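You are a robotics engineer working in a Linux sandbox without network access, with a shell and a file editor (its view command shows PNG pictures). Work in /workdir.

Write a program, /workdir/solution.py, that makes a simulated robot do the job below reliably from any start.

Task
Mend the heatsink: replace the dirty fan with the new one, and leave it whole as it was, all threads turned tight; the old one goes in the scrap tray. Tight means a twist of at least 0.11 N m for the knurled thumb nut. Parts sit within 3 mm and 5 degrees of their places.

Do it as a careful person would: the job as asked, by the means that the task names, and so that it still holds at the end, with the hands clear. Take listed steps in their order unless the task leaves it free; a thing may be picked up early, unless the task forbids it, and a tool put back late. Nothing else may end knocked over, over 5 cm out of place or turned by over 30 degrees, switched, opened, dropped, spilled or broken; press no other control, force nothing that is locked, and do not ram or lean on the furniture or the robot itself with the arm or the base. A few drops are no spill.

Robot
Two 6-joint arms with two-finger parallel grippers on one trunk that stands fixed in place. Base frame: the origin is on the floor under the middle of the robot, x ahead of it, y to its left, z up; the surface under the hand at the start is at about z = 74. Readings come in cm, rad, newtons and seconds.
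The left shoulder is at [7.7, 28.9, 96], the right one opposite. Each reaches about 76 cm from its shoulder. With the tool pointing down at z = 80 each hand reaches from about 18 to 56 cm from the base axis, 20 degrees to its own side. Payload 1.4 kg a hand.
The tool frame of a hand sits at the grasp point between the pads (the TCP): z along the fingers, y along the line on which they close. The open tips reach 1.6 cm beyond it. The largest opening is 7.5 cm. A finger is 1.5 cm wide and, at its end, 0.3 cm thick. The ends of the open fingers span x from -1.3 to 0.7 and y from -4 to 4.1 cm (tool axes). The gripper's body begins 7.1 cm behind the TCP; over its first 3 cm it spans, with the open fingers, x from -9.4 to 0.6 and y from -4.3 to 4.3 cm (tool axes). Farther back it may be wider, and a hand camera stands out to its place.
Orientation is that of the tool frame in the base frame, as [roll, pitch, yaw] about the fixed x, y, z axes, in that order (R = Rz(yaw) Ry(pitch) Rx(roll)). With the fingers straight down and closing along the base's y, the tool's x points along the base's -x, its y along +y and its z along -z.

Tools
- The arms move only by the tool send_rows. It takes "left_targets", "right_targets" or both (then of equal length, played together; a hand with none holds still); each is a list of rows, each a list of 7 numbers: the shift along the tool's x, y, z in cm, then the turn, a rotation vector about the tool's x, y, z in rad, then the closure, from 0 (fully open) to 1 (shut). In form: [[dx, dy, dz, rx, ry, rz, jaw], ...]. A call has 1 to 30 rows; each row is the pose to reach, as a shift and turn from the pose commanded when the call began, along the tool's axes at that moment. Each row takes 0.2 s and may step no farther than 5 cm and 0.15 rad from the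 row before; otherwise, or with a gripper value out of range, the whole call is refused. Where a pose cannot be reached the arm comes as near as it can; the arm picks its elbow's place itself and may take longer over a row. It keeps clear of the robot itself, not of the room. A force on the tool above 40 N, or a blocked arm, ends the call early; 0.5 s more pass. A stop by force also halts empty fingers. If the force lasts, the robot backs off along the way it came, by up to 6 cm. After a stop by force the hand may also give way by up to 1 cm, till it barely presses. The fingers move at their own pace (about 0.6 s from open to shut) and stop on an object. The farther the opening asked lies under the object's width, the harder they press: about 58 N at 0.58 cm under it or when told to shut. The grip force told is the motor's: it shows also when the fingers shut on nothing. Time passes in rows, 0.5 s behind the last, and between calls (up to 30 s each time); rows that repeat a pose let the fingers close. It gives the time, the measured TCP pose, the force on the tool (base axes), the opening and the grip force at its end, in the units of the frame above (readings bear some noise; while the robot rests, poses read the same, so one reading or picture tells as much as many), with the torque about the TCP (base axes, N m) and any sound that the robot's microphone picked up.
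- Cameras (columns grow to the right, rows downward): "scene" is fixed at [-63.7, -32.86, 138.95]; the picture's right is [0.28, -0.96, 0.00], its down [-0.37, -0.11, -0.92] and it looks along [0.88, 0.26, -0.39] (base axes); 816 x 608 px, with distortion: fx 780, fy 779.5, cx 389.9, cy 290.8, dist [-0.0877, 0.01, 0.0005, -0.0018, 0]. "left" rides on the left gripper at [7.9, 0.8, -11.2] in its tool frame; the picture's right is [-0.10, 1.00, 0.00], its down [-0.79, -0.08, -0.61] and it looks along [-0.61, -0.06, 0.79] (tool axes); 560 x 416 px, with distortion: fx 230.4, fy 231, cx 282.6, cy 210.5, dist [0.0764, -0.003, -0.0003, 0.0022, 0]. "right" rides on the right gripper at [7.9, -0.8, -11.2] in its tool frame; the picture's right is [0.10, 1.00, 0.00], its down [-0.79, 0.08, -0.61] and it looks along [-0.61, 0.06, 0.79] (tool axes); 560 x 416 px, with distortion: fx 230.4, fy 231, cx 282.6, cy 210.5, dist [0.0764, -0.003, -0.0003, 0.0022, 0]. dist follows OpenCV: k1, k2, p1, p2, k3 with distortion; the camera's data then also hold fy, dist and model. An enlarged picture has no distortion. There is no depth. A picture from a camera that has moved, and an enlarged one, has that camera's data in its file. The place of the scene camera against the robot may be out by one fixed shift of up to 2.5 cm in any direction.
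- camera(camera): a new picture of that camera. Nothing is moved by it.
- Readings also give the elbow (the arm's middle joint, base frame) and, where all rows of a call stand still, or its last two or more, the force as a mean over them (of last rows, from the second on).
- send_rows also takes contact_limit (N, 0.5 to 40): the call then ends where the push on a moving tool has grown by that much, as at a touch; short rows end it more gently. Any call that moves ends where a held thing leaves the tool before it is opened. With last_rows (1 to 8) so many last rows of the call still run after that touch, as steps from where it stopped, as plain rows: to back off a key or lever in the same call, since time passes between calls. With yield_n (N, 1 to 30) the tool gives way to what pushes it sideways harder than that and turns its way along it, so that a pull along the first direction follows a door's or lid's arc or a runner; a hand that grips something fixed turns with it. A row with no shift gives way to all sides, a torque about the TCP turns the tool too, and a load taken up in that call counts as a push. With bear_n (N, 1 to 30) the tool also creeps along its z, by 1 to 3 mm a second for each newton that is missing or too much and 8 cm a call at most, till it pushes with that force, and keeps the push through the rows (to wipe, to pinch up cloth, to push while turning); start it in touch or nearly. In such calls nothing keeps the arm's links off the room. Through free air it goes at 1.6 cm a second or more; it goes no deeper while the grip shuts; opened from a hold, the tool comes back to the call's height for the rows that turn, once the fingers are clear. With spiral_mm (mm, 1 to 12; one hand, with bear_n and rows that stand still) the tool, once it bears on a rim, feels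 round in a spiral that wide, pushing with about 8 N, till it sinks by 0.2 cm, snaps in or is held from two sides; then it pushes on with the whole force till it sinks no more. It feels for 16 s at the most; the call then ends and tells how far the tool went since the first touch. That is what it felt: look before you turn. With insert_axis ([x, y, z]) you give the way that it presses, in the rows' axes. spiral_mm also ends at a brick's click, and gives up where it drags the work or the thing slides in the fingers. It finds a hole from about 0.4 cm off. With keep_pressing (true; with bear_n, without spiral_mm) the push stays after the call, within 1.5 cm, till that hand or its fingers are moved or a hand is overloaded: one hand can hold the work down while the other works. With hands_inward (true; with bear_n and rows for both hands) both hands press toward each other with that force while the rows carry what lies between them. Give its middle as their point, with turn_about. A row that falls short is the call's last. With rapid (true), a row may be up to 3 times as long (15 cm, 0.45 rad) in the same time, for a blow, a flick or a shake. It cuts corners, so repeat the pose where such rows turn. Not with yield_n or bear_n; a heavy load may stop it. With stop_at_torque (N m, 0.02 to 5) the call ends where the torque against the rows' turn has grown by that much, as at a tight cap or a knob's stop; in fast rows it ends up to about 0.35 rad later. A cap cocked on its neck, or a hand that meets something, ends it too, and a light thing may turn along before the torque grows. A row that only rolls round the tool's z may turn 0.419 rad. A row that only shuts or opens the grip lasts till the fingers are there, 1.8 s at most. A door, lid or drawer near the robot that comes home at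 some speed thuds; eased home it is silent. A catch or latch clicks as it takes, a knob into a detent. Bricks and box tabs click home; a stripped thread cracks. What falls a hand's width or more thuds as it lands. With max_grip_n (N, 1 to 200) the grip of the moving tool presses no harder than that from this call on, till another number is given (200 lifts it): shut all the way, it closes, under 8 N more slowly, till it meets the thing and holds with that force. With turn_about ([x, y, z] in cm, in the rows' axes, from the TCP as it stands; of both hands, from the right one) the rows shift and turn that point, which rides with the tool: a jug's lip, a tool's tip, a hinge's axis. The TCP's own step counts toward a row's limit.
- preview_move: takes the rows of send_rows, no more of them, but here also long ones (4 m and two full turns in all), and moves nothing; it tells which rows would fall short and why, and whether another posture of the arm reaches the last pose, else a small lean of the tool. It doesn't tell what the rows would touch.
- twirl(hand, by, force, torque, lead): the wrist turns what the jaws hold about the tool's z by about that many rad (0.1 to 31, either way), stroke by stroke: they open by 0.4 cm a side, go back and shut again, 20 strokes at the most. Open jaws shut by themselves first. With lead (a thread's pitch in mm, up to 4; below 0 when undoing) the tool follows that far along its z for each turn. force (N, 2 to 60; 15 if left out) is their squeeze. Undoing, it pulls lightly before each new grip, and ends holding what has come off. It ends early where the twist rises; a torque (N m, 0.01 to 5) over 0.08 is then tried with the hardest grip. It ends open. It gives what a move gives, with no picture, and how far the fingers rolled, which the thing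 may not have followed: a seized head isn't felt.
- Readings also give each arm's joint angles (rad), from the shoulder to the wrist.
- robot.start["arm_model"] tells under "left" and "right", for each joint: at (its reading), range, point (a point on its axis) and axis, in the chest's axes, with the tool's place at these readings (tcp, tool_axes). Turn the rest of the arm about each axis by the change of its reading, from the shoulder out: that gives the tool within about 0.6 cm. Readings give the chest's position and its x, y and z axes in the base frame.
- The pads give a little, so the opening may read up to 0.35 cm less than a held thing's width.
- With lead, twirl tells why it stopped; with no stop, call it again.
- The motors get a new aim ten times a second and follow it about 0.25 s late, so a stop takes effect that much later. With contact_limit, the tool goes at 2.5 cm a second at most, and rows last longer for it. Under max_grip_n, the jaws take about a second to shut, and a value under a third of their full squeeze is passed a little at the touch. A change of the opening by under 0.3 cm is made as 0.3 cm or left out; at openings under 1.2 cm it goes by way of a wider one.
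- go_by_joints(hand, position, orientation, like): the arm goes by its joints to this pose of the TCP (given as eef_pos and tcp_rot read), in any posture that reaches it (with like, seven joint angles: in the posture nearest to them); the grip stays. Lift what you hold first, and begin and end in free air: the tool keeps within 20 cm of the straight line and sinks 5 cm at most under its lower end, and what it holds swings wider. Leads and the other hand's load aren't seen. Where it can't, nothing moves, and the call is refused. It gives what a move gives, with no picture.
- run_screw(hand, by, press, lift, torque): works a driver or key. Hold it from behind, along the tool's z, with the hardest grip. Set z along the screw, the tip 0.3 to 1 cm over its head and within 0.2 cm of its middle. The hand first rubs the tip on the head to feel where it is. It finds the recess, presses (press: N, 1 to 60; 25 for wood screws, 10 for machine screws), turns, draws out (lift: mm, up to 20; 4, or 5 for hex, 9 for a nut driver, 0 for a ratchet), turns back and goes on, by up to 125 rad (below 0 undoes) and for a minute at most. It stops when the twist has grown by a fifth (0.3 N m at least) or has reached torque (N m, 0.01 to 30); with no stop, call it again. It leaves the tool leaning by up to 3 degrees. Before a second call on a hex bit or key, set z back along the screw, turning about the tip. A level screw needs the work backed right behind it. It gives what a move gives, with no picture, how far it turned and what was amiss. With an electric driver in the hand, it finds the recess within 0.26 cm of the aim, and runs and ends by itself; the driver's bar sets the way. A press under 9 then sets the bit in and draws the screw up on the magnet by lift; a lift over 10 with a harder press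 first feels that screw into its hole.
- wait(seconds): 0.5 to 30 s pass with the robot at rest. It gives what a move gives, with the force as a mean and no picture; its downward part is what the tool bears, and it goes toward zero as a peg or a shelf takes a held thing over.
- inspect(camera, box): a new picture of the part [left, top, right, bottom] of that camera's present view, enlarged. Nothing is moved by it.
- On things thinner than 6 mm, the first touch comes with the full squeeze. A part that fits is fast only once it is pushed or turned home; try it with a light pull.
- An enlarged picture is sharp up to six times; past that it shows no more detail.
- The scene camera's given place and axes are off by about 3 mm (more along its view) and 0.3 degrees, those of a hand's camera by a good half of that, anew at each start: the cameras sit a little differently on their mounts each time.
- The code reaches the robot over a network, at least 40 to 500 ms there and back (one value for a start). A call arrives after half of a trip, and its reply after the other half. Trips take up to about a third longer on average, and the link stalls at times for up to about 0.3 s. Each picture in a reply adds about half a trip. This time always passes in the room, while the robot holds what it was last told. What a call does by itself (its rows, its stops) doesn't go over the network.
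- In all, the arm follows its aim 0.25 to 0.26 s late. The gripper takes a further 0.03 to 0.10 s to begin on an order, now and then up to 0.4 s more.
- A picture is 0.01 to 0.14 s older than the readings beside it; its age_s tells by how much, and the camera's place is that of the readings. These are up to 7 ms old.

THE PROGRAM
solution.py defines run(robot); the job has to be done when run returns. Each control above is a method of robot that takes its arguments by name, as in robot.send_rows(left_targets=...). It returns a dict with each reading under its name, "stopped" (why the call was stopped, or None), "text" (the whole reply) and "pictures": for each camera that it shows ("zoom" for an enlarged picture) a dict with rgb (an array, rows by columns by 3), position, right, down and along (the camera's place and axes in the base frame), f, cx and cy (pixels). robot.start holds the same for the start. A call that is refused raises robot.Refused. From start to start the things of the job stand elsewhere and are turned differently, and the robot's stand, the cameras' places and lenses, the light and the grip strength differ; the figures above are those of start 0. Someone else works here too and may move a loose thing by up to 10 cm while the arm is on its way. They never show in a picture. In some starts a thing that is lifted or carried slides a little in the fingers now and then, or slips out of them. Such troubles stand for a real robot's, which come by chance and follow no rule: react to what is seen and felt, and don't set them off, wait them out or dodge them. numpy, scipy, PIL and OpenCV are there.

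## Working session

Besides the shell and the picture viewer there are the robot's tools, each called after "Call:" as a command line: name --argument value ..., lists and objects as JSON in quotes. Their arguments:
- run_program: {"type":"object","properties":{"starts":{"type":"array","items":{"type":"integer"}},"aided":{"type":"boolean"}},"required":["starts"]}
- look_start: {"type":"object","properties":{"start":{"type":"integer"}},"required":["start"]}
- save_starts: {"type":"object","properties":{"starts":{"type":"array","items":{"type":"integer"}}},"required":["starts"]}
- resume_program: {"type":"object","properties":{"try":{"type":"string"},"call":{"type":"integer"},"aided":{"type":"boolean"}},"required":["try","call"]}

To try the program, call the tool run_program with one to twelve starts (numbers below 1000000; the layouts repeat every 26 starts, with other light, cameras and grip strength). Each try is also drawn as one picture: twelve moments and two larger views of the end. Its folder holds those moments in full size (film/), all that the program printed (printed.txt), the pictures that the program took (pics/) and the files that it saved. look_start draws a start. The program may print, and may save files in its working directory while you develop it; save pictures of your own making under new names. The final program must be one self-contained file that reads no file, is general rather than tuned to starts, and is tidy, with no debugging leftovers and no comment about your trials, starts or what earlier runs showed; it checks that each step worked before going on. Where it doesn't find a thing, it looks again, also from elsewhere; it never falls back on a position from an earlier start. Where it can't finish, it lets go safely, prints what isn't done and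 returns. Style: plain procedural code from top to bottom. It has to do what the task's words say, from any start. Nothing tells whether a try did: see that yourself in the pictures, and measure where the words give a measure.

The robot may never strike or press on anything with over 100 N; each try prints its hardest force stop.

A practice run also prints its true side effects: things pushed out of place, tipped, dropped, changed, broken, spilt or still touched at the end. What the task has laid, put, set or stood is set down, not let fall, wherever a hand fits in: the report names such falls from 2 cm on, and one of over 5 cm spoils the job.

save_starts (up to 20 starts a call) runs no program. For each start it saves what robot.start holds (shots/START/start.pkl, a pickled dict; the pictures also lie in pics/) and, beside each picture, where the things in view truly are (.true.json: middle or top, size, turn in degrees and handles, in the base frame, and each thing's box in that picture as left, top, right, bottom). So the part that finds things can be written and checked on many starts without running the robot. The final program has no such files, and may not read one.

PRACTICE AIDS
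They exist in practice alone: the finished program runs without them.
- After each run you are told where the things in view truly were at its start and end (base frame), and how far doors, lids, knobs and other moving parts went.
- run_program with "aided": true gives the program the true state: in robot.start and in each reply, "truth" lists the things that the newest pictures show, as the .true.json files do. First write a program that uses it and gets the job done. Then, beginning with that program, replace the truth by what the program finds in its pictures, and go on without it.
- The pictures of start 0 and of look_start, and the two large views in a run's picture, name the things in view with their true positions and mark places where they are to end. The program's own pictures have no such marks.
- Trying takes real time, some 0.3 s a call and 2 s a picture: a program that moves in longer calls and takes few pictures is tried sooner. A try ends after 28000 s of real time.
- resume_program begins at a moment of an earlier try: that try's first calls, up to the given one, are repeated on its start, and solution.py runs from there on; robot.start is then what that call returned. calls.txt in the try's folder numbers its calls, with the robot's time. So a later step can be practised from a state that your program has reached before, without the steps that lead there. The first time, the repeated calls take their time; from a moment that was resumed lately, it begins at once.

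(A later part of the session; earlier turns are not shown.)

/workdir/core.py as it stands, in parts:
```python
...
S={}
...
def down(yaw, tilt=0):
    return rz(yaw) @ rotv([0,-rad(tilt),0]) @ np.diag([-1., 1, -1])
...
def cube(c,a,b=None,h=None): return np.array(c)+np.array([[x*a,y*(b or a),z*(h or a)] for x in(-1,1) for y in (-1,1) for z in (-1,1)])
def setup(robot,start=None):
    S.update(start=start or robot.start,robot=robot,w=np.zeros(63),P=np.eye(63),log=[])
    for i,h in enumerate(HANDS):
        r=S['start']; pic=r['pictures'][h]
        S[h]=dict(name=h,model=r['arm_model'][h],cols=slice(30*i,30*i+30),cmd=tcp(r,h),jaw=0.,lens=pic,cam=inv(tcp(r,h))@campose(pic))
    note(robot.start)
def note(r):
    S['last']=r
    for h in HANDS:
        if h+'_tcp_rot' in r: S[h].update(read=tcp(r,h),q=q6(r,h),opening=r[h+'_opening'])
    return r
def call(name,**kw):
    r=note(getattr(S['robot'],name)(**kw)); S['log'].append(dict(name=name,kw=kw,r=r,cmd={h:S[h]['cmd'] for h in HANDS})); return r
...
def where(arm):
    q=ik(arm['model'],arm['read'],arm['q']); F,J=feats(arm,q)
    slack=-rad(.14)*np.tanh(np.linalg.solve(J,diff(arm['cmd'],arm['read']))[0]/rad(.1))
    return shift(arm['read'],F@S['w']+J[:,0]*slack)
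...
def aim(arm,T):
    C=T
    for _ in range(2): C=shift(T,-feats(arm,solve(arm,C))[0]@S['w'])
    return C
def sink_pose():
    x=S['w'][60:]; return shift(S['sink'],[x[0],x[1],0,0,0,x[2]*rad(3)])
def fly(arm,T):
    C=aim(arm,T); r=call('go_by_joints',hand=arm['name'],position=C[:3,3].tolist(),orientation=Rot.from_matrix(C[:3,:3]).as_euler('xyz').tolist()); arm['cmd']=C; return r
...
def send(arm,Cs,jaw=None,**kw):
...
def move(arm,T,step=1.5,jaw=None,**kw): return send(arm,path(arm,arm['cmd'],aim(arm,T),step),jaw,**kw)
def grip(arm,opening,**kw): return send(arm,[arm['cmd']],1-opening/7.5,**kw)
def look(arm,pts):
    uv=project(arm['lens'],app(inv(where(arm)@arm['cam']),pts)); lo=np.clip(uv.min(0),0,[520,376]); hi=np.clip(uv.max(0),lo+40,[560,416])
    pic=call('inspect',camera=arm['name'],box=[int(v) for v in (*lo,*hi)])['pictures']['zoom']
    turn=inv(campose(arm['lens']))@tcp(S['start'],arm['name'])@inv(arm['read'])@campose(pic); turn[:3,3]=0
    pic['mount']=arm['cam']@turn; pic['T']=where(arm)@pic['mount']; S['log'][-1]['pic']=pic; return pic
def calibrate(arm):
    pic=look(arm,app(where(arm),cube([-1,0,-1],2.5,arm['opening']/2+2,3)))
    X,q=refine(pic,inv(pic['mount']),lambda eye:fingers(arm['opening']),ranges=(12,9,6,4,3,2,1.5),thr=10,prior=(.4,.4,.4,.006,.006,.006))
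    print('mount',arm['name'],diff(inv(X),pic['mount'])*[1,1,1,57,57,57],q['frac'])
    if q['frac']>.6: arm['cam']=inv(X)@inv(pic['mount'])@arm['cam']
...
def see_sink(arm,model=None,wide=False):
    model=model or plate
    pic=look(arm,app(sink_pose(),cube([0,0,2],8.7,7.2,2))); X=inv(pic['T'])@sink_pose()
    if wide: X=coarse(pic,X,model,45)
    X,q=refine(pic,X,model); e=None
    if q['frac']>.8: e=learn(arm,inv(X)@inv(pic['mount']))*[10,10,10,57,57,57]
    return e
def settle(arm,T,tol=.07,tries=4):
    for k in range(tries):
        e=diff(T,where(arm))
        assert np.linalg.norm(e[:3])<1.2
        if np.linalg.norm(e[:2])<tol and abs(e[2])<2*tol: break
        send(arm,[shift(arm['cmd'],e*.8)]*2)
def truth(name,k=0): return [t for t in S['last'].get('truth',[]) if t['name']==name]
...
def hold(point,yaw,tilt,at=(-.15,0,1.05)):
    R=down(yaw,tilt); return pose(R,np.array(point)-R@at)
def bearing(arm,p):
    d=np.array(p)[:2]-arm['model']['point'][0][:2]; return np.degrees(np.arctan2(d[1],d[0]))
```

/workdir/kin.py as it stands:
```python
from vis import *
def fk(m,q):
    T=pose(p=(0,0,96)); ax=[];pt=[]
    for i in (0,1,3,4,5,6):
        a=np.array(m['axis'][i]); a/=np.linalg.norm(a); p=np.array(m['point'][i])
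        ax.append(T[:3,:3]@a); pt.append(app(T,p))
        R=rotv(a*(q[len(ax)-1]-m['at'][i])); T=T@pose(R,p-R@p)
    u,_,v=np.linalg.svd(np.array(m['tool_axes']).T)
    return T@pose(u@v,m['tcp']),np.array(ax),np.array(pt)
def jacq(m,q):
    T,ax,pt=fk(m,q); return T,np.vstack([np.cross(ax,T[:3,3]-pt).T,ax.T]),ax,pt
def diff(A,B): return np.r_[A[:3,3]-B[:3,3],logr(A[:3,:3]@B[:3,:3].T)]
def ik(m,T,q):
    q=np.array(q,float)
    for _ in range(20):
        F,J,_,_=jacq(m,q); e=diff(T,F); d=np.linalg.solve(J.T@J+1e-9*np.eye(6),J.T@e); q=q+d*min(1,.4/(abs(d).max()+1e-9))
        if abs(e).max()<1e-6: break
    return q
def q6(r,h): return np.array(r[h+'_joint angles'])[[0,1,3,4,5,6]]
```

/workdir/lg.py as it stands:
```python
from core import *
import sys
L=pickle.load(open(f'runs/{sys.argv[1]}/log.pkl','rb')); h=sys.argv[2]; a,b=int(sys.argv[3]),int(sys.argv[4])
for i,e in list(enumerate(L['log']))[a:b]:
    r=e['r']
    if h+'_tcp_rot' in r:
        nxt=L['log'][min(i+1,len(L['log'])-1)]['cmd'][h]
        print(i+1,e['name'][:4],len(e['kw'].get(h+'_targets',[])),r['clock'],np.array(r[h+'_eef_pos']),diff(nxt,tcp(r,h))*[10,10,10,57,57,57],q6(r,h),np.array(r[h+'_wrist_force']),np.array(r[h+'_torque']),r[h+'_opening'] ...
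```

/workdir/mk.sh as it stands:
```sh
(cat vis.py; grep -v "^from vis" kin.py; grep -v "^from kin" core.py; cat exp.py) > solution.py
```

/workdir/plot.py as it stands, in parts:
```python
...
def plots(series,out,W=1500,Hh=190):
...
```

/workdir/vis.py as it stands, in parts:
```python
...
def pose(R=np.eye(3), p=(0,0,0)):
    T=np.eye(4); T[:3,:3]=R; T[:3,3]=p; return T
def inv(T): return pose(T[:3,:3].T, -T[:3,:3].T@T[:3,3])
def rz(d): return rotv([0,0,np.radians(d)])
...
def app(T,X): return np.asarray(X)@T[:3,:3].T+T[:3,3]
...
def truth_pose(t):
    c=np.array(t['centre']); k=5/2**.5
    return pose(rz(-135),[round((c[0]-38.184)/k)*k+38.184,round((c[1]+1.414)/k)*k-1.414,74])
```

Call:
resume_program --try "014_start3" --call 358 --aided true

```text
start 3: the program ran to its end; ended at 960 s after 248 calls; force stops 0; side effects: none; picture: runs/015_start3/film.png
truly, at the start (base frame, cm): new fan middle [22.9, -13.7, 75.2], turned 98.0 degrees; dust filter middle [41.7, -4.9, 82.6], turned -135.0 degrees; wire guard middle [41.7, -4.9, 83.4], turned -135.0 degrees; knurled thumb nut middle [41.7, -1.4, 84.1], turned -135.0 degrees; knurled thumb nut middle [41.7, -8.5, 84.1], turned -135.0 degrees; dirty fan middle [41.7, -4.9, 81.0], turned -135.0 degrees; cool scrap top [53.4, 9.6, 74.4], turned -135.0 degrees; ribbed parts rest middle [37.1, -23.0, 74.6], turned -135.0 degrees; copper heatsink middle [41.7, -4.9, 78.9], turned -135.0 degrees; brown parts box lid flap middle [24.0, -27.6, 74.1], turned to 0.0 degrees (shut 90.0, open 0.0); scrap tray middle [53.4, 9.6, 75.7], turned -135.0 degrees; brown parts box lid middle [17.5, -34.1, 74.1], turned to 0.0 degrees (shut 90.0, open 0.0); brown parts box left lid wing middle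 [10.2, -26.4, 74.1], turned to 0.0 degrees (shut 90.0, open 0.0); brown parts box right lid wing middle [25.3, -41.4, 74.1], turned to 0.0 degrees (shut 90.0, open 0.0); leaflet middle [69.7, -30.3, 87.3], turned -130.0 degrees
truly, at the end (base frame, cm): new fan middle [22.9, -13.7, 75.2], turned 98.0 degrees; dust filter middle [41.8, -5.0, 82.6], turned -135.0 degrees; wire guard middle [41.8, -4.9, 83.4], turned -135.0 degrees; knurled thumb nut middle [41.8, -1.4, 84.1], turned -135.0 degrees; knurled thumb nut middle [41.7, -8.5, 84.1], turned -33.0 degrees; dirty fan middle [41.8, -5.0, 81.0], turned -135.0 degrees; cool scrap top [53.4, 9.6, 74.4], turned -135.0 degrees; copper heatsink middle [41.7, -5.0, 78.9], turned -135.0 degrees; ribbed parts rest middle [37.1, -23.0, 74.6], turned -135.0 degrees; scrap tray middle [53.4, 9.6, 75.7], turned -135.0 degrees; brown parts box lid flap middle [24.0, -27.6, 74.1], turned to 0.0 degrees (shut 90.0, open 0.0); leaflet middle [69.7, -30.3, 87.3], turned -130.0 degrees; brown parts box lid middle [17.5, -34.1, 74.1], turned to 0.0 degrees (shut 90.0, open 0.0); brown parts box left lid wing middle [10.2, -26.4, 74.1], turned to 0.0 degrees (shut 90.0, open 0.0); brown parts box right lid wing middle [25.3, -41.4, 74.1], turned to 0.0 degrees (shut 90.0, open 0.0)
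truly, parts that move: brown parts box lid flap turns from 90 (shut) to 0 (open) degrees: 0 at the start, 0 to 0 on the way, 0 at the end; brown parts box lid turns from 90 (shut) to 0 (open) degrees: 0 at the start, 0 to 0 on the way, 0 at the end; brown parts box left lid wing turns from 90 (shut) to 0 (open) degrees: 0 at the start, 0 to 0 on the way, 0 at the end; brown parts box right lid wing turns from 90 (shut) to 0 (open) degrees: 0 at the start, 0 to 0 on the way, 0 at the end
['stopped', 'text', 'clock', 'left_eef_pos', 'left_tcp_rot', 'left_wrist_force', 'left_torque', 'left_opening', 'left_finger_force', 'left_joint angles', 'left_elbow', 'right_eef_pos', 'right_tcp_rot', 'right_wrist_force', 'right_torque', 'right_opening', 'right_finger_force', 'right_joint angles', 'right_elbow', "right joints allow a turn about the tool's z of", 'chest position', 'chest axes', 'truth', 'pictures', 'arm_model']
mount right [-0.13 -0.11  0.2   0.26  0.03  0.02] 0.6285714285714286
15 11.3 ([41.8, -8.5, 84.1], 30.0, 0) 0.12/-0.9/30/-135 0.13/-1.0/30/-135 0.10/-1.0/30/-135 0.11/-1.1/30/-135 0.22/-1.2/30/-135 0.16/-1.1/30/-135 0.19/-1.0/30/-135 0.10/-1.1/30/-135 0.09/-1.0/30/-135 0.18/-1.0/30/-135 0.13/-1.1/30/-135
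20 17.7 ([41.8, -8.5, 84.1], 6.0, 0) 0.21/-1.0/30/-135 0.06/-0.8/30/-135 0.14/-1.1/29/-135 0.25/-1.4/29/-135 0.08/-0.9/28/-135 0.10/-0.7/23/-135 0.14/-1.1/20/-135 0.16/-1.5/16/-135 0.21/-1.7/12/-135 0.27/-1.9/9/-135 0.35/-2.5/6/-135
25 22.5 ([41.8, -8.5, 84.1], 5.0, 0) 0.10/-0.8/6/-135 0.15/-1.1/6/-135 0.13/-1.4/6/-135 0.26/-1.6/6/-135 0.17/-1.8/5/-135 0.12/-1.6/5/-135 0.14/-1.2/5/-135 0.12/-1.0/5/-135 0.14/-0.8/5/-135 0.15/-1.4/5/-135 0.20/-1.9/5/-135
30 29.2 ([41.8, -8.5, 84.1], 3.0, 0) 0.15/-0.9/4/-135 0.13/-0.8/4/-135 0.20/-1.3/4/-135 0.27/-1.5/4/-135 0.17/-1.7/4/-135 0.17/-1.4/4/-135 0.11/-1.0/4/-135 0.08/-1.1/4/-135 0.12/-1.2/4/-135 0.13/-1.5/4/-135 0.24/-1.9/3/-135
35 34.3 ([41.8, -8.5, 84.1], 1.0, 0) 0.13/-1.2/3/-135 0.11/-1.3/3/-135 0.06/-1.3/3/-135 0.20/-1.9/3/-135 0.29/-1.9/3/-135 0.24/-1.8/3/-135 0.18/-1.8/2/-135 0.13/-1.2/2/-135 0.13/-1.3/2/-135 0.16/-1.4/2/-135 0.13/-1.1/1/-135
40 35.5 ([41.7, -8.5, 84.1], -22.0, 0) 0.22/-1.1/0/-135 0.23/-1.1/0/-135 0.07/-0.8/-2/-135 0.09/-0.8/-6/-135 0.16/-1.4/-9/-135 0.21/-1.6/-12/-135 0.30/-1.8/-14/-135 0.27/-1.9/-16/-135 0.38/-2.1/-18/-135 0.31/-2.5/-20/-135 0.52/-3.3/-22/-135
50 42.4 ([41.7, -8.5, 84.1], -24.0, 0) 0.22/-1.0/-22/-135 0.14/-1.1/-22/-135 0.19/-1.4/-22/-135 0.23/-1.7/-22/-135 0.37/-1.9/-23/-135 0.27/-1.9/-23/-135 0.19/-2.0/-23/-135 0.23/-1.5/-23/-135 0.21/-1.1/-23/-135 0.22/-1.6/-23/-135 0.39/-2.1/-24/-135
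60 59.5 ([41.7, -8.5, 84.1], -33.0, 0) 0.20/-1.8/-24/-135 0.19/-1.7/-24/-135 0.12/-1.4/-24/-135 0.27/-1.8/-24/-135 0.38/-2.7/-25/-135 0.52/-3.1/-26/-135 0.36/-2.5/-26/-135 0.29/-2.3/-27/-135 0.26/-2.1/-27/-135 0.11/-1.2/-29/-135 0.13/-0.9/-33/-135
```

```bash
cd /workdir; python3 - <<'E'
import pickle,collections
for t in ('014','015','013','009'):
    L=pickle.load(open(f'runs/{t}_start3/log.pkl','rb')); c=collections.Counter(); ex={}
    for i,e in enumerate(L['log']):
        for l in e['r']['text'].split('\n'):
            k=l.split(':')[0]; c[k]+=1; ex[k]=(i+1,l[:170])
    print(t,[ex[k] for k in c if not k.startswith(('left_','right_','chest','clock'))])
E
python3 lg.py 015_start3 right 160 195
```

```text
014 [(146, '2.05 times; it has an f, cx and cy of its own'), (4, '2.30 times; it has an f, cx and cy of its own'), (358, "right joints allow a turn about the tool's z of: [3.84, -0.175]"), (6, '2.43 times; it has an f, cx and cy of its own'), (8, '2.31 times; it has an f, cx and cy of its own'), (10, '2.17 times; it has an f, cx and cy of its own'), (12, '1.68 times; it has an f, cx and cy of its own'), (22, '1.56 times; it has an f, cx and cy of its own'), (328, '5.02 times; it has an f, cx and cy of its own'), (338, '5.20 times; it has an f, cx and cy of its own'), (54, '1.58 times; it has an f, cx and cy of its own'), (356, '5.14 times; it has an f, cx and cy of its own'), (62, '1.60 times; it has an f, cx and cy of its own'), (354, '5.08 times; it has an f, cx and cy of its own'), (78, '1.62 times; it has an f, cx and cy of its own'), (86, '1.59 times; it has an f, cx and cy of its own'), (352, '5.27 times; it has an f, cx and cy of its own'), (101, '1.61 times; it has an f, cx and cy of its own'), (200, '5.21 times; it has an f, cx and cy of its own'), (108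, '5.29 times; it has an f, cx and cy of its own'), (109, '2.19 times; it has an f, cx and cy of its own'), (111, '2.27 times; it has an f, cx and cy of its own'), (326, '5.28 times; it has an f, cx and cy of its own'), (121, '1.98 times; it has an f, cx and cy of its own'), (316, '5.63 times; it has an f, cx and cy of its own'), (125, '5.48 times; it has an f, cx and cy of its own'), (166, '1.93 times; it has an f, cx and cy of its own'), (131, '5.96 times; it has an f, cx and cy of its own'), (133, '5.87 times; it has an f, cx and cy of its own'), (136, '2.06 times; it has an f, cx and cy of its own'), (181, '5.35 times; it has an f, cx and cy of its own'), (151, '5.42 times; it has an f, cx and cy of its own'), (214, '5.34 times; it has an f, cx and cy of its own'), (156, '2.10 times; it has an f, cx and cy of its own'), (163, '6.22 times; it has an f, cx and cy of its own'), (176, '1.65 times; it has an f, cx and cy of its own'), (186, '2.24 times; it has an f, cx and cy of its own'), (334, '2.18 times; it has an f, cx and cy of its own'), (309, '2.14 times; it has an f, cx and cy of its own'), (283, '2.16 times; it has an f, cx and cy of its own'), (314, '5.70 times; it has an f, cx and cy of its own'), (301, '5.40 times; it has an f, cx and cy of its own'), (273, '5.94 times; it has an f, cx and cy of its own'), (297, '5.33 times; it has an f, cx and cy of its own'), (277, '4.96 times; it has an f, cx and cy of its own'), (342, '5.55 times; it has an f, cx and cy of its own'), (350, '6.03 times; it has an f, cx and cy of its own'), (346, '4.91 times; it has an f, cx and cy of its own'), (324, '6.04 times; it has an f, cx and cy of its own')]
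015 [(2, '2.92 times; it has an f, cx and cy of its own'), (3, '2.32 times; it has an f, cx and cy of its own'), (247, "right joints allow a turn about the tool's z of: [2.793, -1.396]"), (5, '2.37 times; it has an f, cx and cy of its own'), (7, '2.25 times; it has an f, cx and cy of its own'), (9, '2.15 times; it has an f, cx and cy of its own'), (11, '1.96 times; it has an f, cx and cy of its own'), (160, '1.88 times; it has an f, cx and cy of its own'), (195, '5.41 times; it has an f, cx and cy of its own'), (226, '5.34 times; it has an f, cx and cy of its own'), (170, '5.20 times; it has an f, cx and cy of its own'), (230, '5.14 times; it has an f, cx and cy of its own'), (244, '5.02 times; it has an f, cx and cy of its own'), (234, '5.08 times; it has an f, cx and cy of its own'), (188, '1.94 times; it has an f, cx and cy of its own'), (219, '1.87 times; it has an f, cx and cy of its own'), (100, '1.93 times; it has an f, cx and cy of its own'), (224, '5.48 times; it has an f, cx and cy of its own'), (228, '5.27 times; it has an f, cx and cy of its own'), (199, '5.21 times; it has an f, cx and cy of its own'), (240, '4.96 times; it has an f, cx and cy of its own'), (248, '1.95 times; it has an f, cx and cy of its own'), (134, '5.47 times; it has an f, cx and cy of its own'), (136, '5.40 times; it has an f, cx and cy of its own'), (190, '1.89 times; it has an f, cx and cy of its own')]
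013 [(146, '2.05 times; it has an f, cx and cy of its own'), (4, '2.30 times; it has an f, cx and cy of its own'), (194, "right joints allow a turn about the tool's z of: [3.665, -0.524]"), (6, '2.43 times; it has an f, cx and cy of its own'), (8, '2.31 times; it has an f, cx and cy of its own'), (10, '2.16 times; it has an f, cx and cy of its own'), (12, '1.65 times; it has an f, cx and cy of its own'), (14, '1.54 times; it has an f, cx and cy of its own'), (17, '5.08 times; it has an f, cx and cy of its own'), (52, '1.56 times; it has an f, cx and cy of its own'), (96, '5.14 times; it has an f, cx and cy of its own'), (83, '1.58 times; it has an f, cx and cy of its own'), (33, '5.02 times; it has an f, cx and cy of its own'), (87, '5.20 times; it has an f, cx and cy of its own'), (44, '1.59 times; it has an f, cx and cy of its own'), (68, '1.57 times; it has an f, cx and cy of its own'), (75, '1.60 times; it has an f, cx and cy of its own'), (100, '1.61 times; it has an f, cx and cy of its own'), (103, '5.27 times; it has an f, cx and cy of its own'), (169, '5.35 times; it has an f, cx and cy of its own'), (108, '2.24 times; it has an f, cx and cy of its own'), (143, '5.28 times; it has an f, cx and cy of its own'), (115, '5.21 times; it has an f, cx and cy of its own'), (118, '1.97 times; it has an f, cx and cy of its own'), (123, '5.49 times; it has an f, cx and cy of its own'), (125, '5.48 times; it has an f, cx and cy of its own'), (128, '1.93 times; it has an f, cx and cy of its own'), (131, '5.96 times; it has an f, cx and cy of its own'), (133, '5.95 times; it has an f, cx and cy of its own'), (136, '2.09 times; it has an f, cx and cy of its own'), (181, '5.34 times; it has an f, cx and cy of its own'), (151, '5.42 times; it has an f, cx and cy of its own'), (171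, '5.41 times; it has an f, cx and cy of its own'), (156, '2.11 times; it has an f, cx and cy of its own'), (161, '6.13 times; it has an f, cx and cy of its own'), (163, '6.22 times; it has an f, cx and cy of its own'), (166, '1.88 times; it has an f, cx and cy of its own'), (174, '1.66 times; it has an f, cx and cy of its own'), (190, 'right hand out of reach, approached as far as the arm can: row 13 (row 13: joint 6 at its end (1 is at the shoulder); short by 0.2 cm and 0.07 rad)'), (184, '1.81 times; it has an f, cx and cy of its own'), (191, '6.01 times; it has an f, cx and cy of its own'), (195, '2.34 times; it has an f, cx and cy of its own')]
009 [(3, '2.05 times; it has an f, cx and cy of its own'), (4, '2.32 times; it has an f, cx and cy of its own'), (21, "right joints allow a turn about the tool's z of: [2.618, -1.571]"), (6, '2.03 times; it has an f, cx and cy of its own'), (8, '2.04 times; it has an f, cx and cy of its own'), (10, '2.14 times; it has an f, cx and cy of its own'), (18, '2.36 times; it has an f, cx and cy of its own'), (14, '2.19 times; it has an f, cx and cy of its own'), (16, '2.37 times; it has an f, cx and cy of its own'), (17, 'fingers rolled: -1.1'), (17, 'strokes: 4'), (17, 'stopped: the arm has no room for the strokes'), (20, '2.27 times; it has an f, cx and cy of its own'), (23, 'taken'), (24, '4.45 times; it has an f, cx and cy of its own'), (25, '6.03 times; it has an f, cx and cy of its own')]
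161 send 2 873.2 [41.56 -8.15 85.48] [ 2.37  1.18  0.87 -0.26  0.48 -0.01] [ 0.56  0.58  1.56  0.8   1.45 -0.63] [-1.7 -0.2  0.4] [ 0.01 -0.01 -0.02] 3.57 
162 send 1 875.1 [41.65 -8.13 85.51] [ 1.47  0.98  0.57 -0.15  0.44 -0.01] [ 0.56  0.58  1.55  0.8   1.45 -0.63] [0.  0.5 1.6] [-0.06 -0.14  0.02] 1.68 
163 send 1 876.2 [41.64 -8.07 85.54] [ 0.15 -0.1   1.57  0.05  0.32 -1.15] [ 0.56  0.58  1.56  0.79  1.46 -0.58] [7.4 2.8 0.3] [ 0.06 -0.01  0.22] 1.68 
165 send 1 877.9 [41.64 -8.03 85.52] [ 0.03 -0.42  1.8   0.01  0.71 -1.14] [ 0.56  0.57  1.57  0.77  1.48 -0.51] [6.2 0.3 1.3] [0.02 0.15 0.23] 1.65 
167 send 1 879.6 [41.64 -8.03 85.51] [-0.09 -0.32  1.92 -0.07  0.64 -0.79] [ 0.56  0.57  1.57  0.76  1.49 -0.43] [3.3 1.  0. ] [0.04 0.15 0.07] 1.68 
169 send 1 881.4 [41.69 -8.16 85.47] [-0.71  1.08  2.33 -0.11  0.49 -0.85] [ 0.56  0.57  1.57  0.76  1.5  -0.37] [-3.8 -2.5 -1.6] [-0.07 -0.04  0.09] 1.68 
171 send 1 883.2 [41.68 -8.14 85.5 ] [-0.73  0.99  2.05 -0.08  0.63 -1.41] [ 0.56  0.57  1.58  0.75  1.51 -0.31] [2.3 0.3 0.2] [ 0.01 -0.06  0.16] 1.68 
173 send 1 884.9 [41.6  -8.09 85.48] [-0.04  0.6   2.26  0.09  0.58 -1.58] [ 0.56  0.57  1.57  0.75  1.53 -0.25] [ 0.1 -0.7 -0.6] [0.02 0.   0.21] 1.68 
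175 send 1 886.6 [41.5  -8.03 85.48] [ 0.85  0.13  2.26  0.18  0.68 -1.8 ] [ 0.56  0.57  1.58  0.74  1.54 -0.18] [-4.5 -3.8 -2.1] [0.07 0.09 0.3 ] 1.65 
177 send 1 888.3 [41.54 -8.15 85.49] [ 0.34  1.45  2.17  0.22  0.67 -1.88] [ 0.56  0.57  1.58  0.74  1.56 -0.12] [ 0.9 -0.5 -1.5] [0.04 0.21 0.27] 1.65 
179 send 1 890.1 [41.49 -8.13 85.5 ] [ 0.74  1.39  2.07  0.38  0.67 -2.1 ] [ 0.56  0.57  1.58  0.74  1.58 -0.05] [2.5 0.5 2.6] [0.01 0.18 0.38] 1.65 
181 send 1 892.0 [41.46 -8.14 85.51] [ 0.95  1.62  1.96  0.47  0.56 -2.46] [0.56 0.57 1.58 0.75 1.59 0.01] [-1.  -0.7 -1.3] [0.04 0.13 0.31] 1.65 
183 send 1 893.7 [41.41 -8.05 85.55] [ 1.35  0.86  1.56  0.43  0.65 -3.27] [0.56 0.57 1.58 0.75 1.6  0.07] [5.4 2.8 0.8] [-0.03  0.29  0.52] 1.68 
185 send 1 895.7 [41.66 -8.75 85.62] [-1.15  7.86  0.86  1.97  1.05 -0.95] [0.55 0.57 1.57 0.76 1.64 0.09] [ 1.  -1.7  2.9] [0.07 0.02 0.13] 3.53 
186 send 2 897.0 [41.45 -8.96 86.4 ] [ 2.4   1.45  7.41  0.13 -0.01 -0.  ] [0.55 0.55 1.57 0.78 1.64 0.09] [ 1.2  0.2 -1.2] [ 0.02 -0.04  0.03] 3.57 
187 send 6 899.2 [41.68 -8.34 87.22] [-0.16  2.41 -0.05 -0.14  0.66  0.42] [ 0.56  0.55  1.54  0.84  1.45 -0.62] [-3.5 -2.  -0.5] [-0.03 -0.05 -0.08] 3.57 
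189 send 4 901.6 [41.69 -8.16 85.98] [-0.09  0.3  -2.88 -0.04  0.73  0.32] [ 0.56  0.56  1.56  0.79  1.45 -0.62] [1.4 0.3 1.5] [-0.07  0.03  0.  ] 3.57 
191 send 1 904.0 [41.6  -8.15 85.8 ] [ 0.81  0.2  -1.08  0.08  0.57  0.12] [ 0.56  0.57  1.57  0.79  1.45 -0.63] [5.1 1.4 0.9] [ 0.01  0.15 -0.08] 1.65 
192 send 1 905.3 [41.57 -8.16 85.75] [ 0.96  0.7  -0.47  0.04  0.69 -1.05] [ 0.56  0.56  1.57  0.78  1.46 -0.58] [-4.1 -3.8  0.4] [0.07 0.02 0.22] 1.65 
194 send 1 906.9 [41.58 -8.1  85.77] [ 0.74  0.19 -0.65 -0.13  0.66 -1.1 ] [ 0.56  0.56  1.57  0.78  1.47 -0.51] [ 1.9 -1.3 -0.4] [0.05 0.22 0.14] 1.65 
```

```bash
cd /workdir; cat > exp.py <<'E'
def run(robot):
    try: main(robot)
    finally: pickle.dump(dict(start=S['start'],log=S['log'],out=S.get('out')),open('log.pkl','wb'))
def tr(name): return [(t['centre'],t['yaw'],t['tilt']) for t in truth(name)]
def main(robot):
    setup(robot); L,R=S['left'],S['right']
    S['sink']=H=truth_pose(truth('copper heatsink')[0]); h=H[:3,3]
    fly(L,pose(down(0),[28,30,100]))
    fly(R,pose(down(45),h+[0,0,19])); calibrate(R); see_sink(R,wide=True)
    for yaw,z in ((110,17),(30,15),(-50,16)):
        move(R,pose(down(yaw,12),h+[0,0,z])); see_sink(R)
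    nut=lambda z=0:app(sink_pose(),[2.5,2.5,10.85+z]); y=45
    mine=lambda:min(tr('knurled thumb nut'),key=lambda t:t[0][1])
    move(R,hold(nut(2),y,12),jaw=1-3.6/7.5); see_sink(R); S['out']=out=[]
    move(R,hold(nut(0),y,12),.4); see_sink(R); settle(R,hold(nut(0),y,12),tol=.1); grip(R,0,max_grip_n=200)
    for d,n in ((2.5,16),(-2.5,50),(2.5,30)):
        for k in range(n):
            y+=d; r=move(R,hold(nut(0),y,12)); w=call('wait',seconds=.5); e=diff(R['cmd'],R['read']); look(R,cube(nut(),1.5))
            out.append((y,r['right_torque'][2],w['right_torque'][2],e[5]*57,mine()[1],tr('wire guard')[0][1],R['opening'],r['right_finger_force']))
            if abs(out[-1][5]+135)>12: break
    grip(R,3.6)
E
sh mk.sh; cat plot.py
```

```text
import numpy as np,cv2
def plots(series,out,W=1500,Hh=190):
    o=np.full((Hh*len(series),W,3),255,np.uint8)
    cols=[(0,0,0),(255,0,0),(0,0,255),(0,160,0),(200,0,200),(0,160,200)]
    for k,(name,ys) in enumerate(series):
        a=np.concatenate([np.asarray(y,float) for y in ys]); lo,hi=np.nanmin(a),np.nanmax(a); n=max(len(y) for y in ys)
        Y=lambda v:int(k*Hh+Hh-10-(v-lo)/(hi-lo+1e-9)*(Hh-25))
        cv2.line(o,(0,Y(0)),(W,Y(0)),(200,200,200)) if lo<0<hi else 0
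        cv2.line(o,(0,k*Hh),(W,k*Hh),(90,90,90))
        for c,y in zip(cols,ys):
            p=[(int(20+i*(W-40)/max(n-1,1)),Y(v)) for i,v in enumerate(y) if np.isfinite(v)]
            for u,v in zip(p,p[1:]): cv2.line(o,u,v,c,1,cv2.LINE_AA)
            for u in p: cv2.circle(o,u,2,c,-1)
        cv2.putText(o,'%s [%.3f %.3f]'%(name,lo,hi),(5,k*Hh+14),0,.5,(0,0,0))
    cv2.imwrite(out,o)
```

Call:
run_program --starts '[3]' --aided true

```text
start 3: the program ran to its end; ended at 328 s after 304 calls; force stops 0; side effects: none; picture: runs/016_start3/film.png
truly, at the start (base frame, cm): new fan middle [22.9, -13.7, 75.2], turned 98.0 degrees; dust filter middle [41.7, -4.9, 82.6], turned -135.0 degrees; wire guard middle [41.7, -4.9, 83.4], turned -135.0 degrees; knurled thumb nut middle [41.7, -1.4, 84.1], turned -135.0 degrees; knurled thumb nut middle [41.7, -8.5, 84.1], turned -135.0 degrees; dirty fan middle [41.7, -4.9, 81.0], turned -135.0 degrees; cool scrap top [53.4, 9.6, 74.4], turned -135.0 degrees; ribbed parts rest middle [37.1, -23.0, 74.6], turned -135.0 degrees; copper heatsink middle [41.7, -4.9, 78.9], turned -135.0 degrees; brown parts box lid flap middle [24.0, -27.6, 74.1], turned to 0.0 degrees (shut 90.0, open 0.0); scrap tray middle [53.4, 9.6, 75.7], turned -135.0 degrees; brown parts box lid middle [17.5, -34.1, 74.1], turned to 0.0 degrees (shut 90.0, open 0.0); brown parts box left lid wing middle [10.2, -26.4, 74.1], turned to 0.0 degrees (shut 90.0, open 0.0); brown parts box right lid wing middle [25.3, -41.4, 74.1], turned to 0.0 degrees (shut 90.0, open 0.0); leaflet middle [69.7, -30.3, 87.3], turned -130.0 degrees
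truly, at the end (base frame, cm): new fan middle [22.9, -13.7, 75.2], turned 98.0 degrees; dust filter middle [41.7, -4.9, 82.6], turned -135.0 degrees; wire guard middle [41.7, -4.9, 83.4], turned -135.0 degrees; knurled thumb nut middle [41.7, -1.4, 84.1], turned -135.0 degrees; knurled thumb nut middle [41.7, -8.5, 84.1], turned -126.0 degrees; dirty fan middle [41.7, -4.9, 81.0], turned -135.0 degrees; cool scrap top [53.4, 9.6, 74.4], turned -135.0 degrees; copper heatsink middle [41.7, -4.9, 78.9], turned -135.0 degrees; ribbed parts rest middle [37.1, -23.0, 74.6], turned -135.0 degrees; scrap tray middle [53.4, 9.6, 75.7], turned -135.0 degrees; brown parts box lid flap middle [24.0, -27.6, 74.1], turned to 0.0 degrees (shut 90.0, open 0.0); leaflet middle [69.7, -30.3, 87.3], turned -130.0 degrees; brown parts box lid middle [17.5, -34.1, 74.1], turned to 0.0 degrees (shut 90.0, open 0.0); brown parts box left lid wing middle [10.2, -26.4, 74.1], turned to 0.0 degrees (shut 90.0, open 0.0); brown parts box right lid wing middle [25.3, -41.4, 74.1], turned to 0.0 degrees (shut 90.0, open 0.0)
truly, parts that move: brown parts box lid flap turns from 90 (shut) to 0 (open) degrees: 0 at the start, 0 to 0 on the way, 0 at the end; brown parts box lid turns from 90 (shut) to 0 (open) degrees: 0 at the start, 0 to 0 on the way, 0 at the end; brown parts box left lid wing turns from 90 (shut) to 0 (open) degrees: 0 at the start, 0 to 0 on the way, 0 at the end; brown parts box right lid wing turns from 90 (shut) to 0 (open) degrees: 0 at the start, 0 to 0 on the way, 0 at the end
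mount right [ 0.03 -0.11  0.    0.2   0.08 -0.02] 0.9856115107913669
```

```bash
cd /workdir; python3 - <<'E'
import pickle,numpy as np
from plot import plots
o=np.array(pickle.load(open('runs/016_start3/log.pkl','rb'))['out'])
n=np.degrees(np.unwrap(np.radians(o[:,4])))+135
plots([('hand-45, nut, sink',[o[:,0]-45,n,o[:,5]+135]),('hand-nut',[o[:,0]-45-n]),('torque',[o[:,1],o[:,2]]),('lag',[o[:,3]]),('open',[o[:,6]])],'m1.png',1300,170)
E
```

```text
(no output)
```

View /workdir/m1.png

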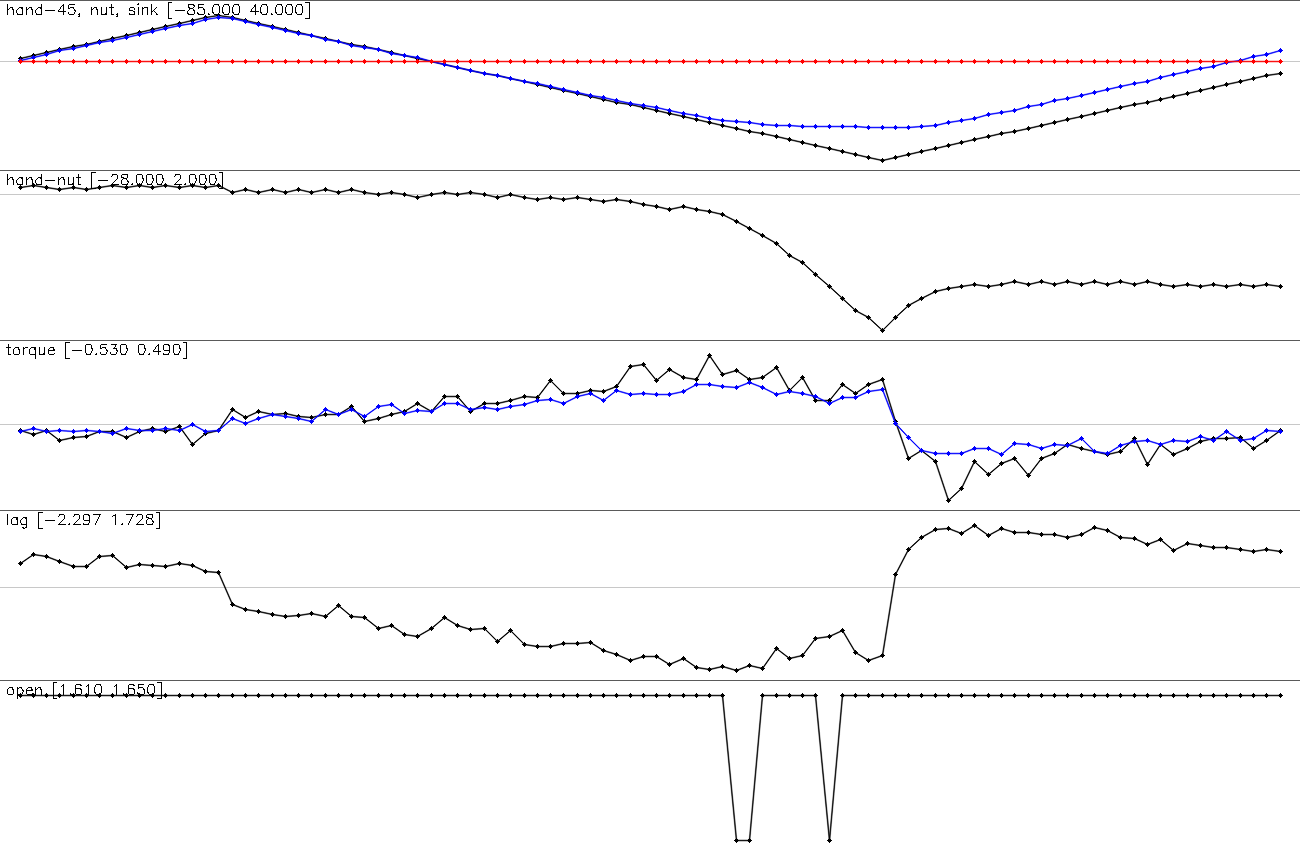

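```bash
cd /workdir; cat > exp.py <<'E'
def run(robot):
    try: main(robot)
    finally: pickle.dump(dict(start=S['start'],log=S['log']),open('log.pkl','wb'))
def tr(name): return [(t['centre'],t['yaw'],t['tilt']) for t in truth(name)]
def ck(name):
    pickle.dump({k:v for k,v in S.items() if k not in ('robot','log')},open(name+'.pkl','wb')); print('checkpoint',name,len(S['log']))
def tag(t): S['log'][-1]['tag']=t
def main(robot):
    setup(robot); L,R=S['left'],S['right']
    S['sink']=H=truth_pose(truth('copper heatsink')[0]); h=H[:3,3]
    fly(L,pose(down(0),[28,30,100])); calibrate(L)
    fly(R,pose(down(45),h+[0,0,19])); calibrate(R); see_sink(R,wide=True)
    for yaw,z in ((110,17),(30,15),(-50,16)):
        move(R,pose(down(yaw,12),h+[0,0,z])); see_sink(R)
    for sg in (1,-1):
        nut=lambda z=0:app(sink_pose(),[2.5*sg,2.5*sg,10.85+z]); b=bearing(R,nut()); y0,y1=b-100,b+100
        def arc(a,b,z,n=26): return [aim(R,hold(nut(z),y,12)) for y in np.linspace(a,b,n+1)[1:]]
        move(R,hold(nut(2),y0,12),jaw=1-3.6/7.5); see_sink(R)
        for k in range(12):
            z=min(.42,.039*k)
            send(R,[aim(R,hold(nut(z+u),y0,12)) for u in (1,.6,.3,0,0)]); see_sink(R); settle(R,hold(nut(z),y0,12),tol=.15)
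            grip(R,0,max_grip_n=20); send(R,arc(y0,y1,z))
            if k<11: grip(R,3.6); send(R,[aim(R,hold(nut(z+u),y1,12)) for u in (.7,1.4)]+arc(y1,y0,z+1.4))
        move(R,hold(nut(z+2),y1,12),.3); look(R,cube(nut(1),1.7)); tag('nuthand')
        p=app(sink_pose(),[5 if sg>0 else -2,-10,0]); y=45
        move(R,hold(nut(z+4),y,12)); move(R,hold(p+[0,0,15],y,12)); move(R,hold(p+[0,0,3],y,12)); look(R,cube(p+[0,0,2.5],1.7)); tag('nuthand')
        move(R,hold(p+[0,0,1.45],y,12),.25); print(tr('knurled thumb nut'),diff(where(R),hold(p+[0,0,1.7],y,12))*10); grip(R,3.6); look(R,cube(p+[0,0,1],1.7)); tag('nuttable')
        for z in (4,8,15): move(R,hold(p+[0,0,z],y,12)); look(R,cube(p+[0,0,1],2)); tag('nuttable')
        print(tr('knurled thumb nut'))
    ck('nutsoff')
E
sh mk.sh
```

```text
(no output)
```

Call:
run_program --starts '[3]' --aided true

```text
start 3: the program ran to its end; ended at 528 s after 196 calls; force stops 0; side effects: none; picture: runs/017_start3/film.png
truly, at the start (base frame, cm): new fan middle [22.9, -13.7, 75.2], turned 98.0 degrees; dust filter middle [41.7, -4.9, 82.6], turned -135.0 degrees; wire guard middle [41.7, -4.9, 83.4], turned -135.0 degrees; knurled thumb nut middle [41.7, -1.4, 84.1], turned -135.0 degrees; knurled thumb nut middle [41.7, -8.5, 84.1], turned -135.0 degrees; dirty fan middle [41.7, -4.9, 81.0], turned -135.0 degrees; cool scrap top [53.4, 9.6, 74.4], turned -135.0 degrees; ribbed parts rest middle [37.1, -23.0, 74.6], turned -135.0 degrees; copper heatsink middle [41.7, -4.9, 78.9], turned -135.0 degrees; brown parts box lid flap middle [24.0, -27.6, 74.1], turned to 0.0 degrees (shut 90.0, open 0.0); scrap tray middle [53.4, 9.6, 75.7], turned -135.0 degrees; brown parts box lid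 middle [17.5, -34.1, 74.1], turned to 0.0 degrees (shut 90.0, open 0.0); brown parts box left lid wing middle [10.2, -26.4, 74.1], turned to 0.0 degrees (shut 90.0, open 0.0); brown parts box right lid wing middle [25.3, -41.4, 74.1], turned to 0.0 degrees (shut 90.0, open 0.0); leaflet middle [69.7, -30.3, 87.3], turned -130.0 degrees
truly, at the end (base frame, cm): new fan middle [22.9, -13.7, 75.2], turned 98.0 degrees; dust filter middle [41.7, -4.9, 82.6], turned -135.0 degrees; wire guard middle [41.7, -4.9, 83.4], turned -135.0 degrees; knurled thumb nut middle [35.7, 3.5, 75.0], turned 5.0 degrees; knurled thumb nut middle [31.0, -1.8, 75.0], turned 7.0 degrees; dirty fan middle [41.7, -4.9, 81.0], turned -135.0 degrees; cool scrap top [53.4, 9.6, 74.4], turned -135.0 degrees; copper heatsink middle [41.7, -4.9, 78.9], turned -135.0 degrees; scrap tray middle [53.4, 9.6, 75.7], turned -135.0 degrees; ribbed parts rest middle [37.1, -23.0, 74.6], turned -135.0 degrees; brown parts box lid flap middle [24.0, -27.6, 74.1], turned to 0.0 degrees (shut 90.0, open 0.0); brown parts box left lid wing middle [10.2, -26.4, 74.1], turned to 0.0 degrees (shut 90.0, open 0.0); brown parts box lid middle [17.5, -34.1, 74.1], turned to 0.0 degrees (shut 90.0, open 0.0)
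truly, parts that move: brown parts box lid flap turns from 90 (shut) to 0 (open) degrees: 0 at the start, 0 to 0 on the way, 0 at the end; brown parts box lid turns from 90 (shut) to 0 (open) degrees: 0 at the start, 0 to 0 on the way, 0 at the end; brown parts box left lid wing turns from 90 (shut) to 0 (open) degrees: 0 at the start, 0 to 0 on the way, 0 at the end; brown parts box right lid wing turns from 90 (shut) to 0 (open) degrees: 0 at the start, 0 to 0 on the way, 0 at the end
mount left [-0.05 -0.02 -0.23 -0.22 -0.24  0.03] 0.9428571428571428
mount right [ 0.   -0.17 -0.    0.14 -0.1   0.11] 0.9856115107913669
[([41.7, -1.4, 84.1], -135.0, 0), ([31.0, -1.8, 75.0], 7.0, 1)] [-0.06  0.57  2.22  0.09 -0.06 -0.01]
[([41.7, -1.4, 84.1], -135.0, 0), ([31.0, -1.8, 75.0], 7.0, 0)]
[([35.7, 3.5, 75.0], 5.0, 0), ([31.0, -1.8, 75.0], 7.0, 0)] [ 1.22 -1.38 -1.23  0.03  0.01  0.01]
[([35.7, 3.5, 75.0], 5.0, 0), ([31.0, -1.8, 75.0], 7.0, 0)]
checkpoint nutsoff 196
```

```bash
cd /workdir; cat > dev.py <<'E'
def run(robot):
    try: main(robot)
    finally: pickle.dump(dict(start=S['start'],log=S['log']),open('log.pkl','wb'))
def tr(name): return [(t['centre'],t['yaw'],t['tilt']) for t in truth(name)]
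def ck(name):
    pickle.dump({k:v for k,v in S.items() if k not in ('robot','log')},open(name+'.pkl','wb')); print('checkpoint',name,len(S['log']))
def tag(t): S['log'][-1]['tag']=t
def restore(robot,f): S.update(pickle.load(open('/workdir/runs/'+f+'.pkl','rb')),robot=robot,log=[]); note(robot.start)
def true_pose(name,Ht):
    t=truth(name)[0]; return sink_pose()@inv(Ht)@pose(rz(t['yaw']),[*t['centre'][:2],t['foot_top_z'][0]])
E
cat > mk.sh <<'E'
(cat vis.py; grep -v "^from vis" kin.py; grep -v "^from kin" core.py; cat dev.py exp.py) > solution.py
E
cat > exp.py <<'E'
def main(robot):
    restore(robot,'017_start3/nutsoff'); L,R=S['left'],S['right']; Ht=S['sink']
    at=lambda x,y,z:app(sink_pose(),[x,y,z]); tip=(.2,0,1.5)
    def tour(arm,p,t,tilt=8):
        for y,z,tl in ((45,4,tilt),(100,7,20),(-20,7,0),(45,3,28),(45,3,tilt)):
            move(arm,hold(p+[0,0,z],y,tl,tip)); look(arm,cube(p,3.6,3.6,1)); tag(t)
    for name,zb,zg,spot in (('wire guard',9,9.2,(16,14,1.2)),('dust filter',8.3,8.45,(16,5,1.2))):
        G=lambda z=0:hold(at(0,0,zg+z),45,8,tip)
        move(R,G(7)); grip(R,7.5); see_sink(R); tour(R,at(0,0,zg+.5),name+' stack'); see_sink(R); move(R,G(),.4); see_sink(R); settle(R,G(),.06); print(diff(where(R),G())*10)
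        r=grip(R,0,max_grip_n=15); look(R,cube(at(0,0,zg),3.6,3.6,1)); tag(name+' gripped'); print(name,R['opening'],diff(where(R),G())*10,tr(name))
        move(R,G(2.5),.2); look(R,cube(at(0,0,zg+2.5),3.6,3.6,1)); tag(name+' hand'); print(tr(name),tr('wire guard'))
        for k in range(5):
            see_sink(R); hz=9.8-zb+.25; settle(R,G(hz),.04); e0=diff(where(R),G(hz)); look(R,cube(at(0,0,zg+hz),3.6,3.6,1)); tag(name+' hover')
            move(R,G(hz-1.0),.2); look(R,cube(at(0,0,zg),3.6,3.6,1)); tag(name+' peck'); print('peck',e0[:3]*10,diff(where(R),G(hz))[:3]*10,tr(name)); move(R,G(2.5),.3)
        P=lambda z:hold(at(*spot)+[0,0,zg-zb+z],45,8,tip)
        move(R,G(5)); move(R,P(13)); move(R,P(3)); look(R,cube(P(3)[:3,3]-[0,0,1.3],3.6,3.6,1)); tag(name+' hand'); move(R,P(-.2),.25); grip(R,7.5); look(R,cube(at(*spot),3.6,3.6,1)); tag(name+' rest'); print(tr(name))
        move(R,P(4)); tour(R,at(*spot)+[0,0,1],name+' rest'); move(R,P(14))
    move(R,hold(at(0,0,14),45,8,tip)); tour(R,at(0,0,9),'dirty stack')
    ck('bare')
E
sh mk.sh
```

```text
(no output)
```

Call:
resume_program --try "017_start3" --call 196 --aided true

```text
start 3: the program ran to its end; ended at 802 s after 186 calls; force stops 0; side effects: none; picture: runs/018_start3/film.png
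truly, at the start (base frame, cm): new fan middle [22.9, -13.7, 75.2], turned 98.0 degrees; dust filter middle [41.7, -4.9, 82.6], turned -135.0 degrees; wire guard middle [41.7, -4.9, 83.4], turned -135.0 degrees; knurled thumb nut middle [41.7, -1.4, 84.1], turned -135.0 degrees; knurled thumb nut middle [41.7, -8.5, 84.1], turned -135.0 degrees; dirty fan middle [41.7, -4.9, 81.0], turned -135.0 degrees; cool scrap top [53.4, 9.6, 74.4], turned -135.0 degrees; ribbed parts rest middle [37.1, -23.0, 74.6], turned -135.0 degrees; copper heatsink middle [41.7, -4.9, 78.9], turned -135.0 degrees; brown parts box lid flap middle [24.0, -27.6, 74.1], turned to 0.0 degrees (shut 90.0, open 0.0); scrap tray middle [53.4, 9.6, 75.7], turned -135.0 degrees; brown parts box lid middle [17.5, -34.1, 74.1], turned to 0.0 degrees (shut 90.0, open 0.0); brown parts box left lid wing middle [10.2, -26.4, 74.1], turned to 0.0 degrees (shut 90.0, open 0.0); brown parts box right lid wing middle [25.3, -41.4, 74.1], turned to 0.0 degrees (shut 90.0, open 0.0); leaflet middle [69.7, -30.3, 87.3], turned -130.0 degrees
truly, at the end (base frame, cm): new fan middle [22.9, -13.7, 75.2], turned 98.0 degrees; dust filter middle [34.6, -20.1, 78.0], turned -136.0 degrees; wire guard middle [41.1, -26.4, 75.5], turned -133.0 degrees; knurled thumb nut middle [35.7, 3.5, 75.0], turned 5.0 degrees; knurled thumb nut middle [31.0, -1.8, 75.0], turned 7.0 degrees; dirty fan middle [34.5, -20.1, 76.4], turned -136.0 degrees; cool scrap top [53.4, 9.6, 74.4], turned -135.0 degrees; copper heatsink middle [41.7, -4.9, 78.9], turned -135.0 degrees; scrap tray middle [53.4, 9.6, 75.7], turned -135.0 degrees; ribbed parts rest middle [37.1, -23.0, 74.6], turned -135.0 degrees; brown parts box lid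 flap middle [24.0, -27.6, 74.1], turned to 0.0 degrees (shut 90.0, open 0.0); leaflet middle [69.7, -30.3, 87.3], turned -130.0 degrees; brown parts box lid middle [17.5, -34.1, 74.1], turned to 0.0 degrees (shut 90.0, open 0.0); brown parts box left lid wing middle [10.2, -26.4, 74.1], turned to 0.0 degrees (shut 90.0, open 0.0); brown parts box right lid wing middle [25.3, -41.4, 74.1], turned to 0.0 degrees (shut 90.0, open 0.0)
truly, parts that move: brown parts box lid flap turns from 90 (shut) to 0 (open) degrees: 0 at the start, 0 to 0 on the way, 0 at the end; brown parts box lid turns from 90 (shut) to 0 (open) degrees: 0 at the start, 0 to 0 on the way, 0 at the end; brown parts box left lid wing turns from 90 (shut) to 0 (open) degrees: 0 at the start, 0 to 0 on the way, 0 at the end; brown parts box right lid wing turns from 90 (shut) to 0 (open) degrees: 0 at the start, 0 to 0 on the way, 0 at the end
[-0.1   0.66 -0.76 -0.03  0.01  0.02]
wire guard 5.92 [ 0.2  -0.12 -0.98 -0.06 -0.02  0.07] [([41.7, -4.9, 83.4], -135.0, 0)]
[([41.7, -4.9, 83.5], -135.0, 0)] [([41.7, -4.9, 83.5], -135.0, 0)]
peck [ 0.02 -0.78  0.32] [-0.33 -0.95 -6.97] [([41.7, -4.9, 83.6], -135.0, 1)]
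peck [ 0.04 -0.42 -0.51] [-0.58  0.55 -6.34] [([41.7, -4.9, 83.7], -135.0, 0)]
peck [0.56 0.3  1.86] [1.44 0.35 0.32] [([41.9, -4.8, 84.2], -134.0, 0)]
peck [ 0.63 -1.05  0.81] [ 0.7  -0.83 -2.61] [([41.7, -4.9, 83.9], -134.0, 4)]
peck [ 0.24 -0.34  0.76] [ 0.96 -1.05 -3.35] [([41.8, -4.9, 83.8], -134.0, 7)]
[([41.1, -26.4, 75.5], -133.0, 3)]
[-0.63  1.82 -0.03  0.01 -0.03  0.02]
dust filter 6.02 [-0.73  0.44 -1.31 -0.05 -0.01  0.02] [([41.7, -4.9, 82.7], -135.0, 0)]
[([41.7, -4.9, 84.5], -135.0, 0)] [([41.1, -26.4, 75.5], -133.0, 3)]
peck [-0.39 -0.14  0.45] [-0.   -0.2  -8.64] [([41.7, -4.9, 83.7], -135.0, 1)]
peck [-0.42  0.2   0.  ] [-1.5   1.74 -7.55] [([41.7, -4.9, 83.8], -135.0, 0)]
peck [ 0.9  -0.6   2.05] [ 0.07 -1.41 -8.71] [([41.7, -5.0, 83.7], -135.0, 0)]
peck [-0.27 -0.23  0.43] [-0.09 -0.45 -7.94] [([41.7, -4.9, 83.8], -135.0, 0)]
peck [ 0.01 -0.82 -1.52] [-0.93  0.73 -6.27] [([41.7, -4.9, 83.9], -135.0, 1)]
[([34.6, -20.1, 78.0], -136.0, 0)]
checkpoint bare 186
```

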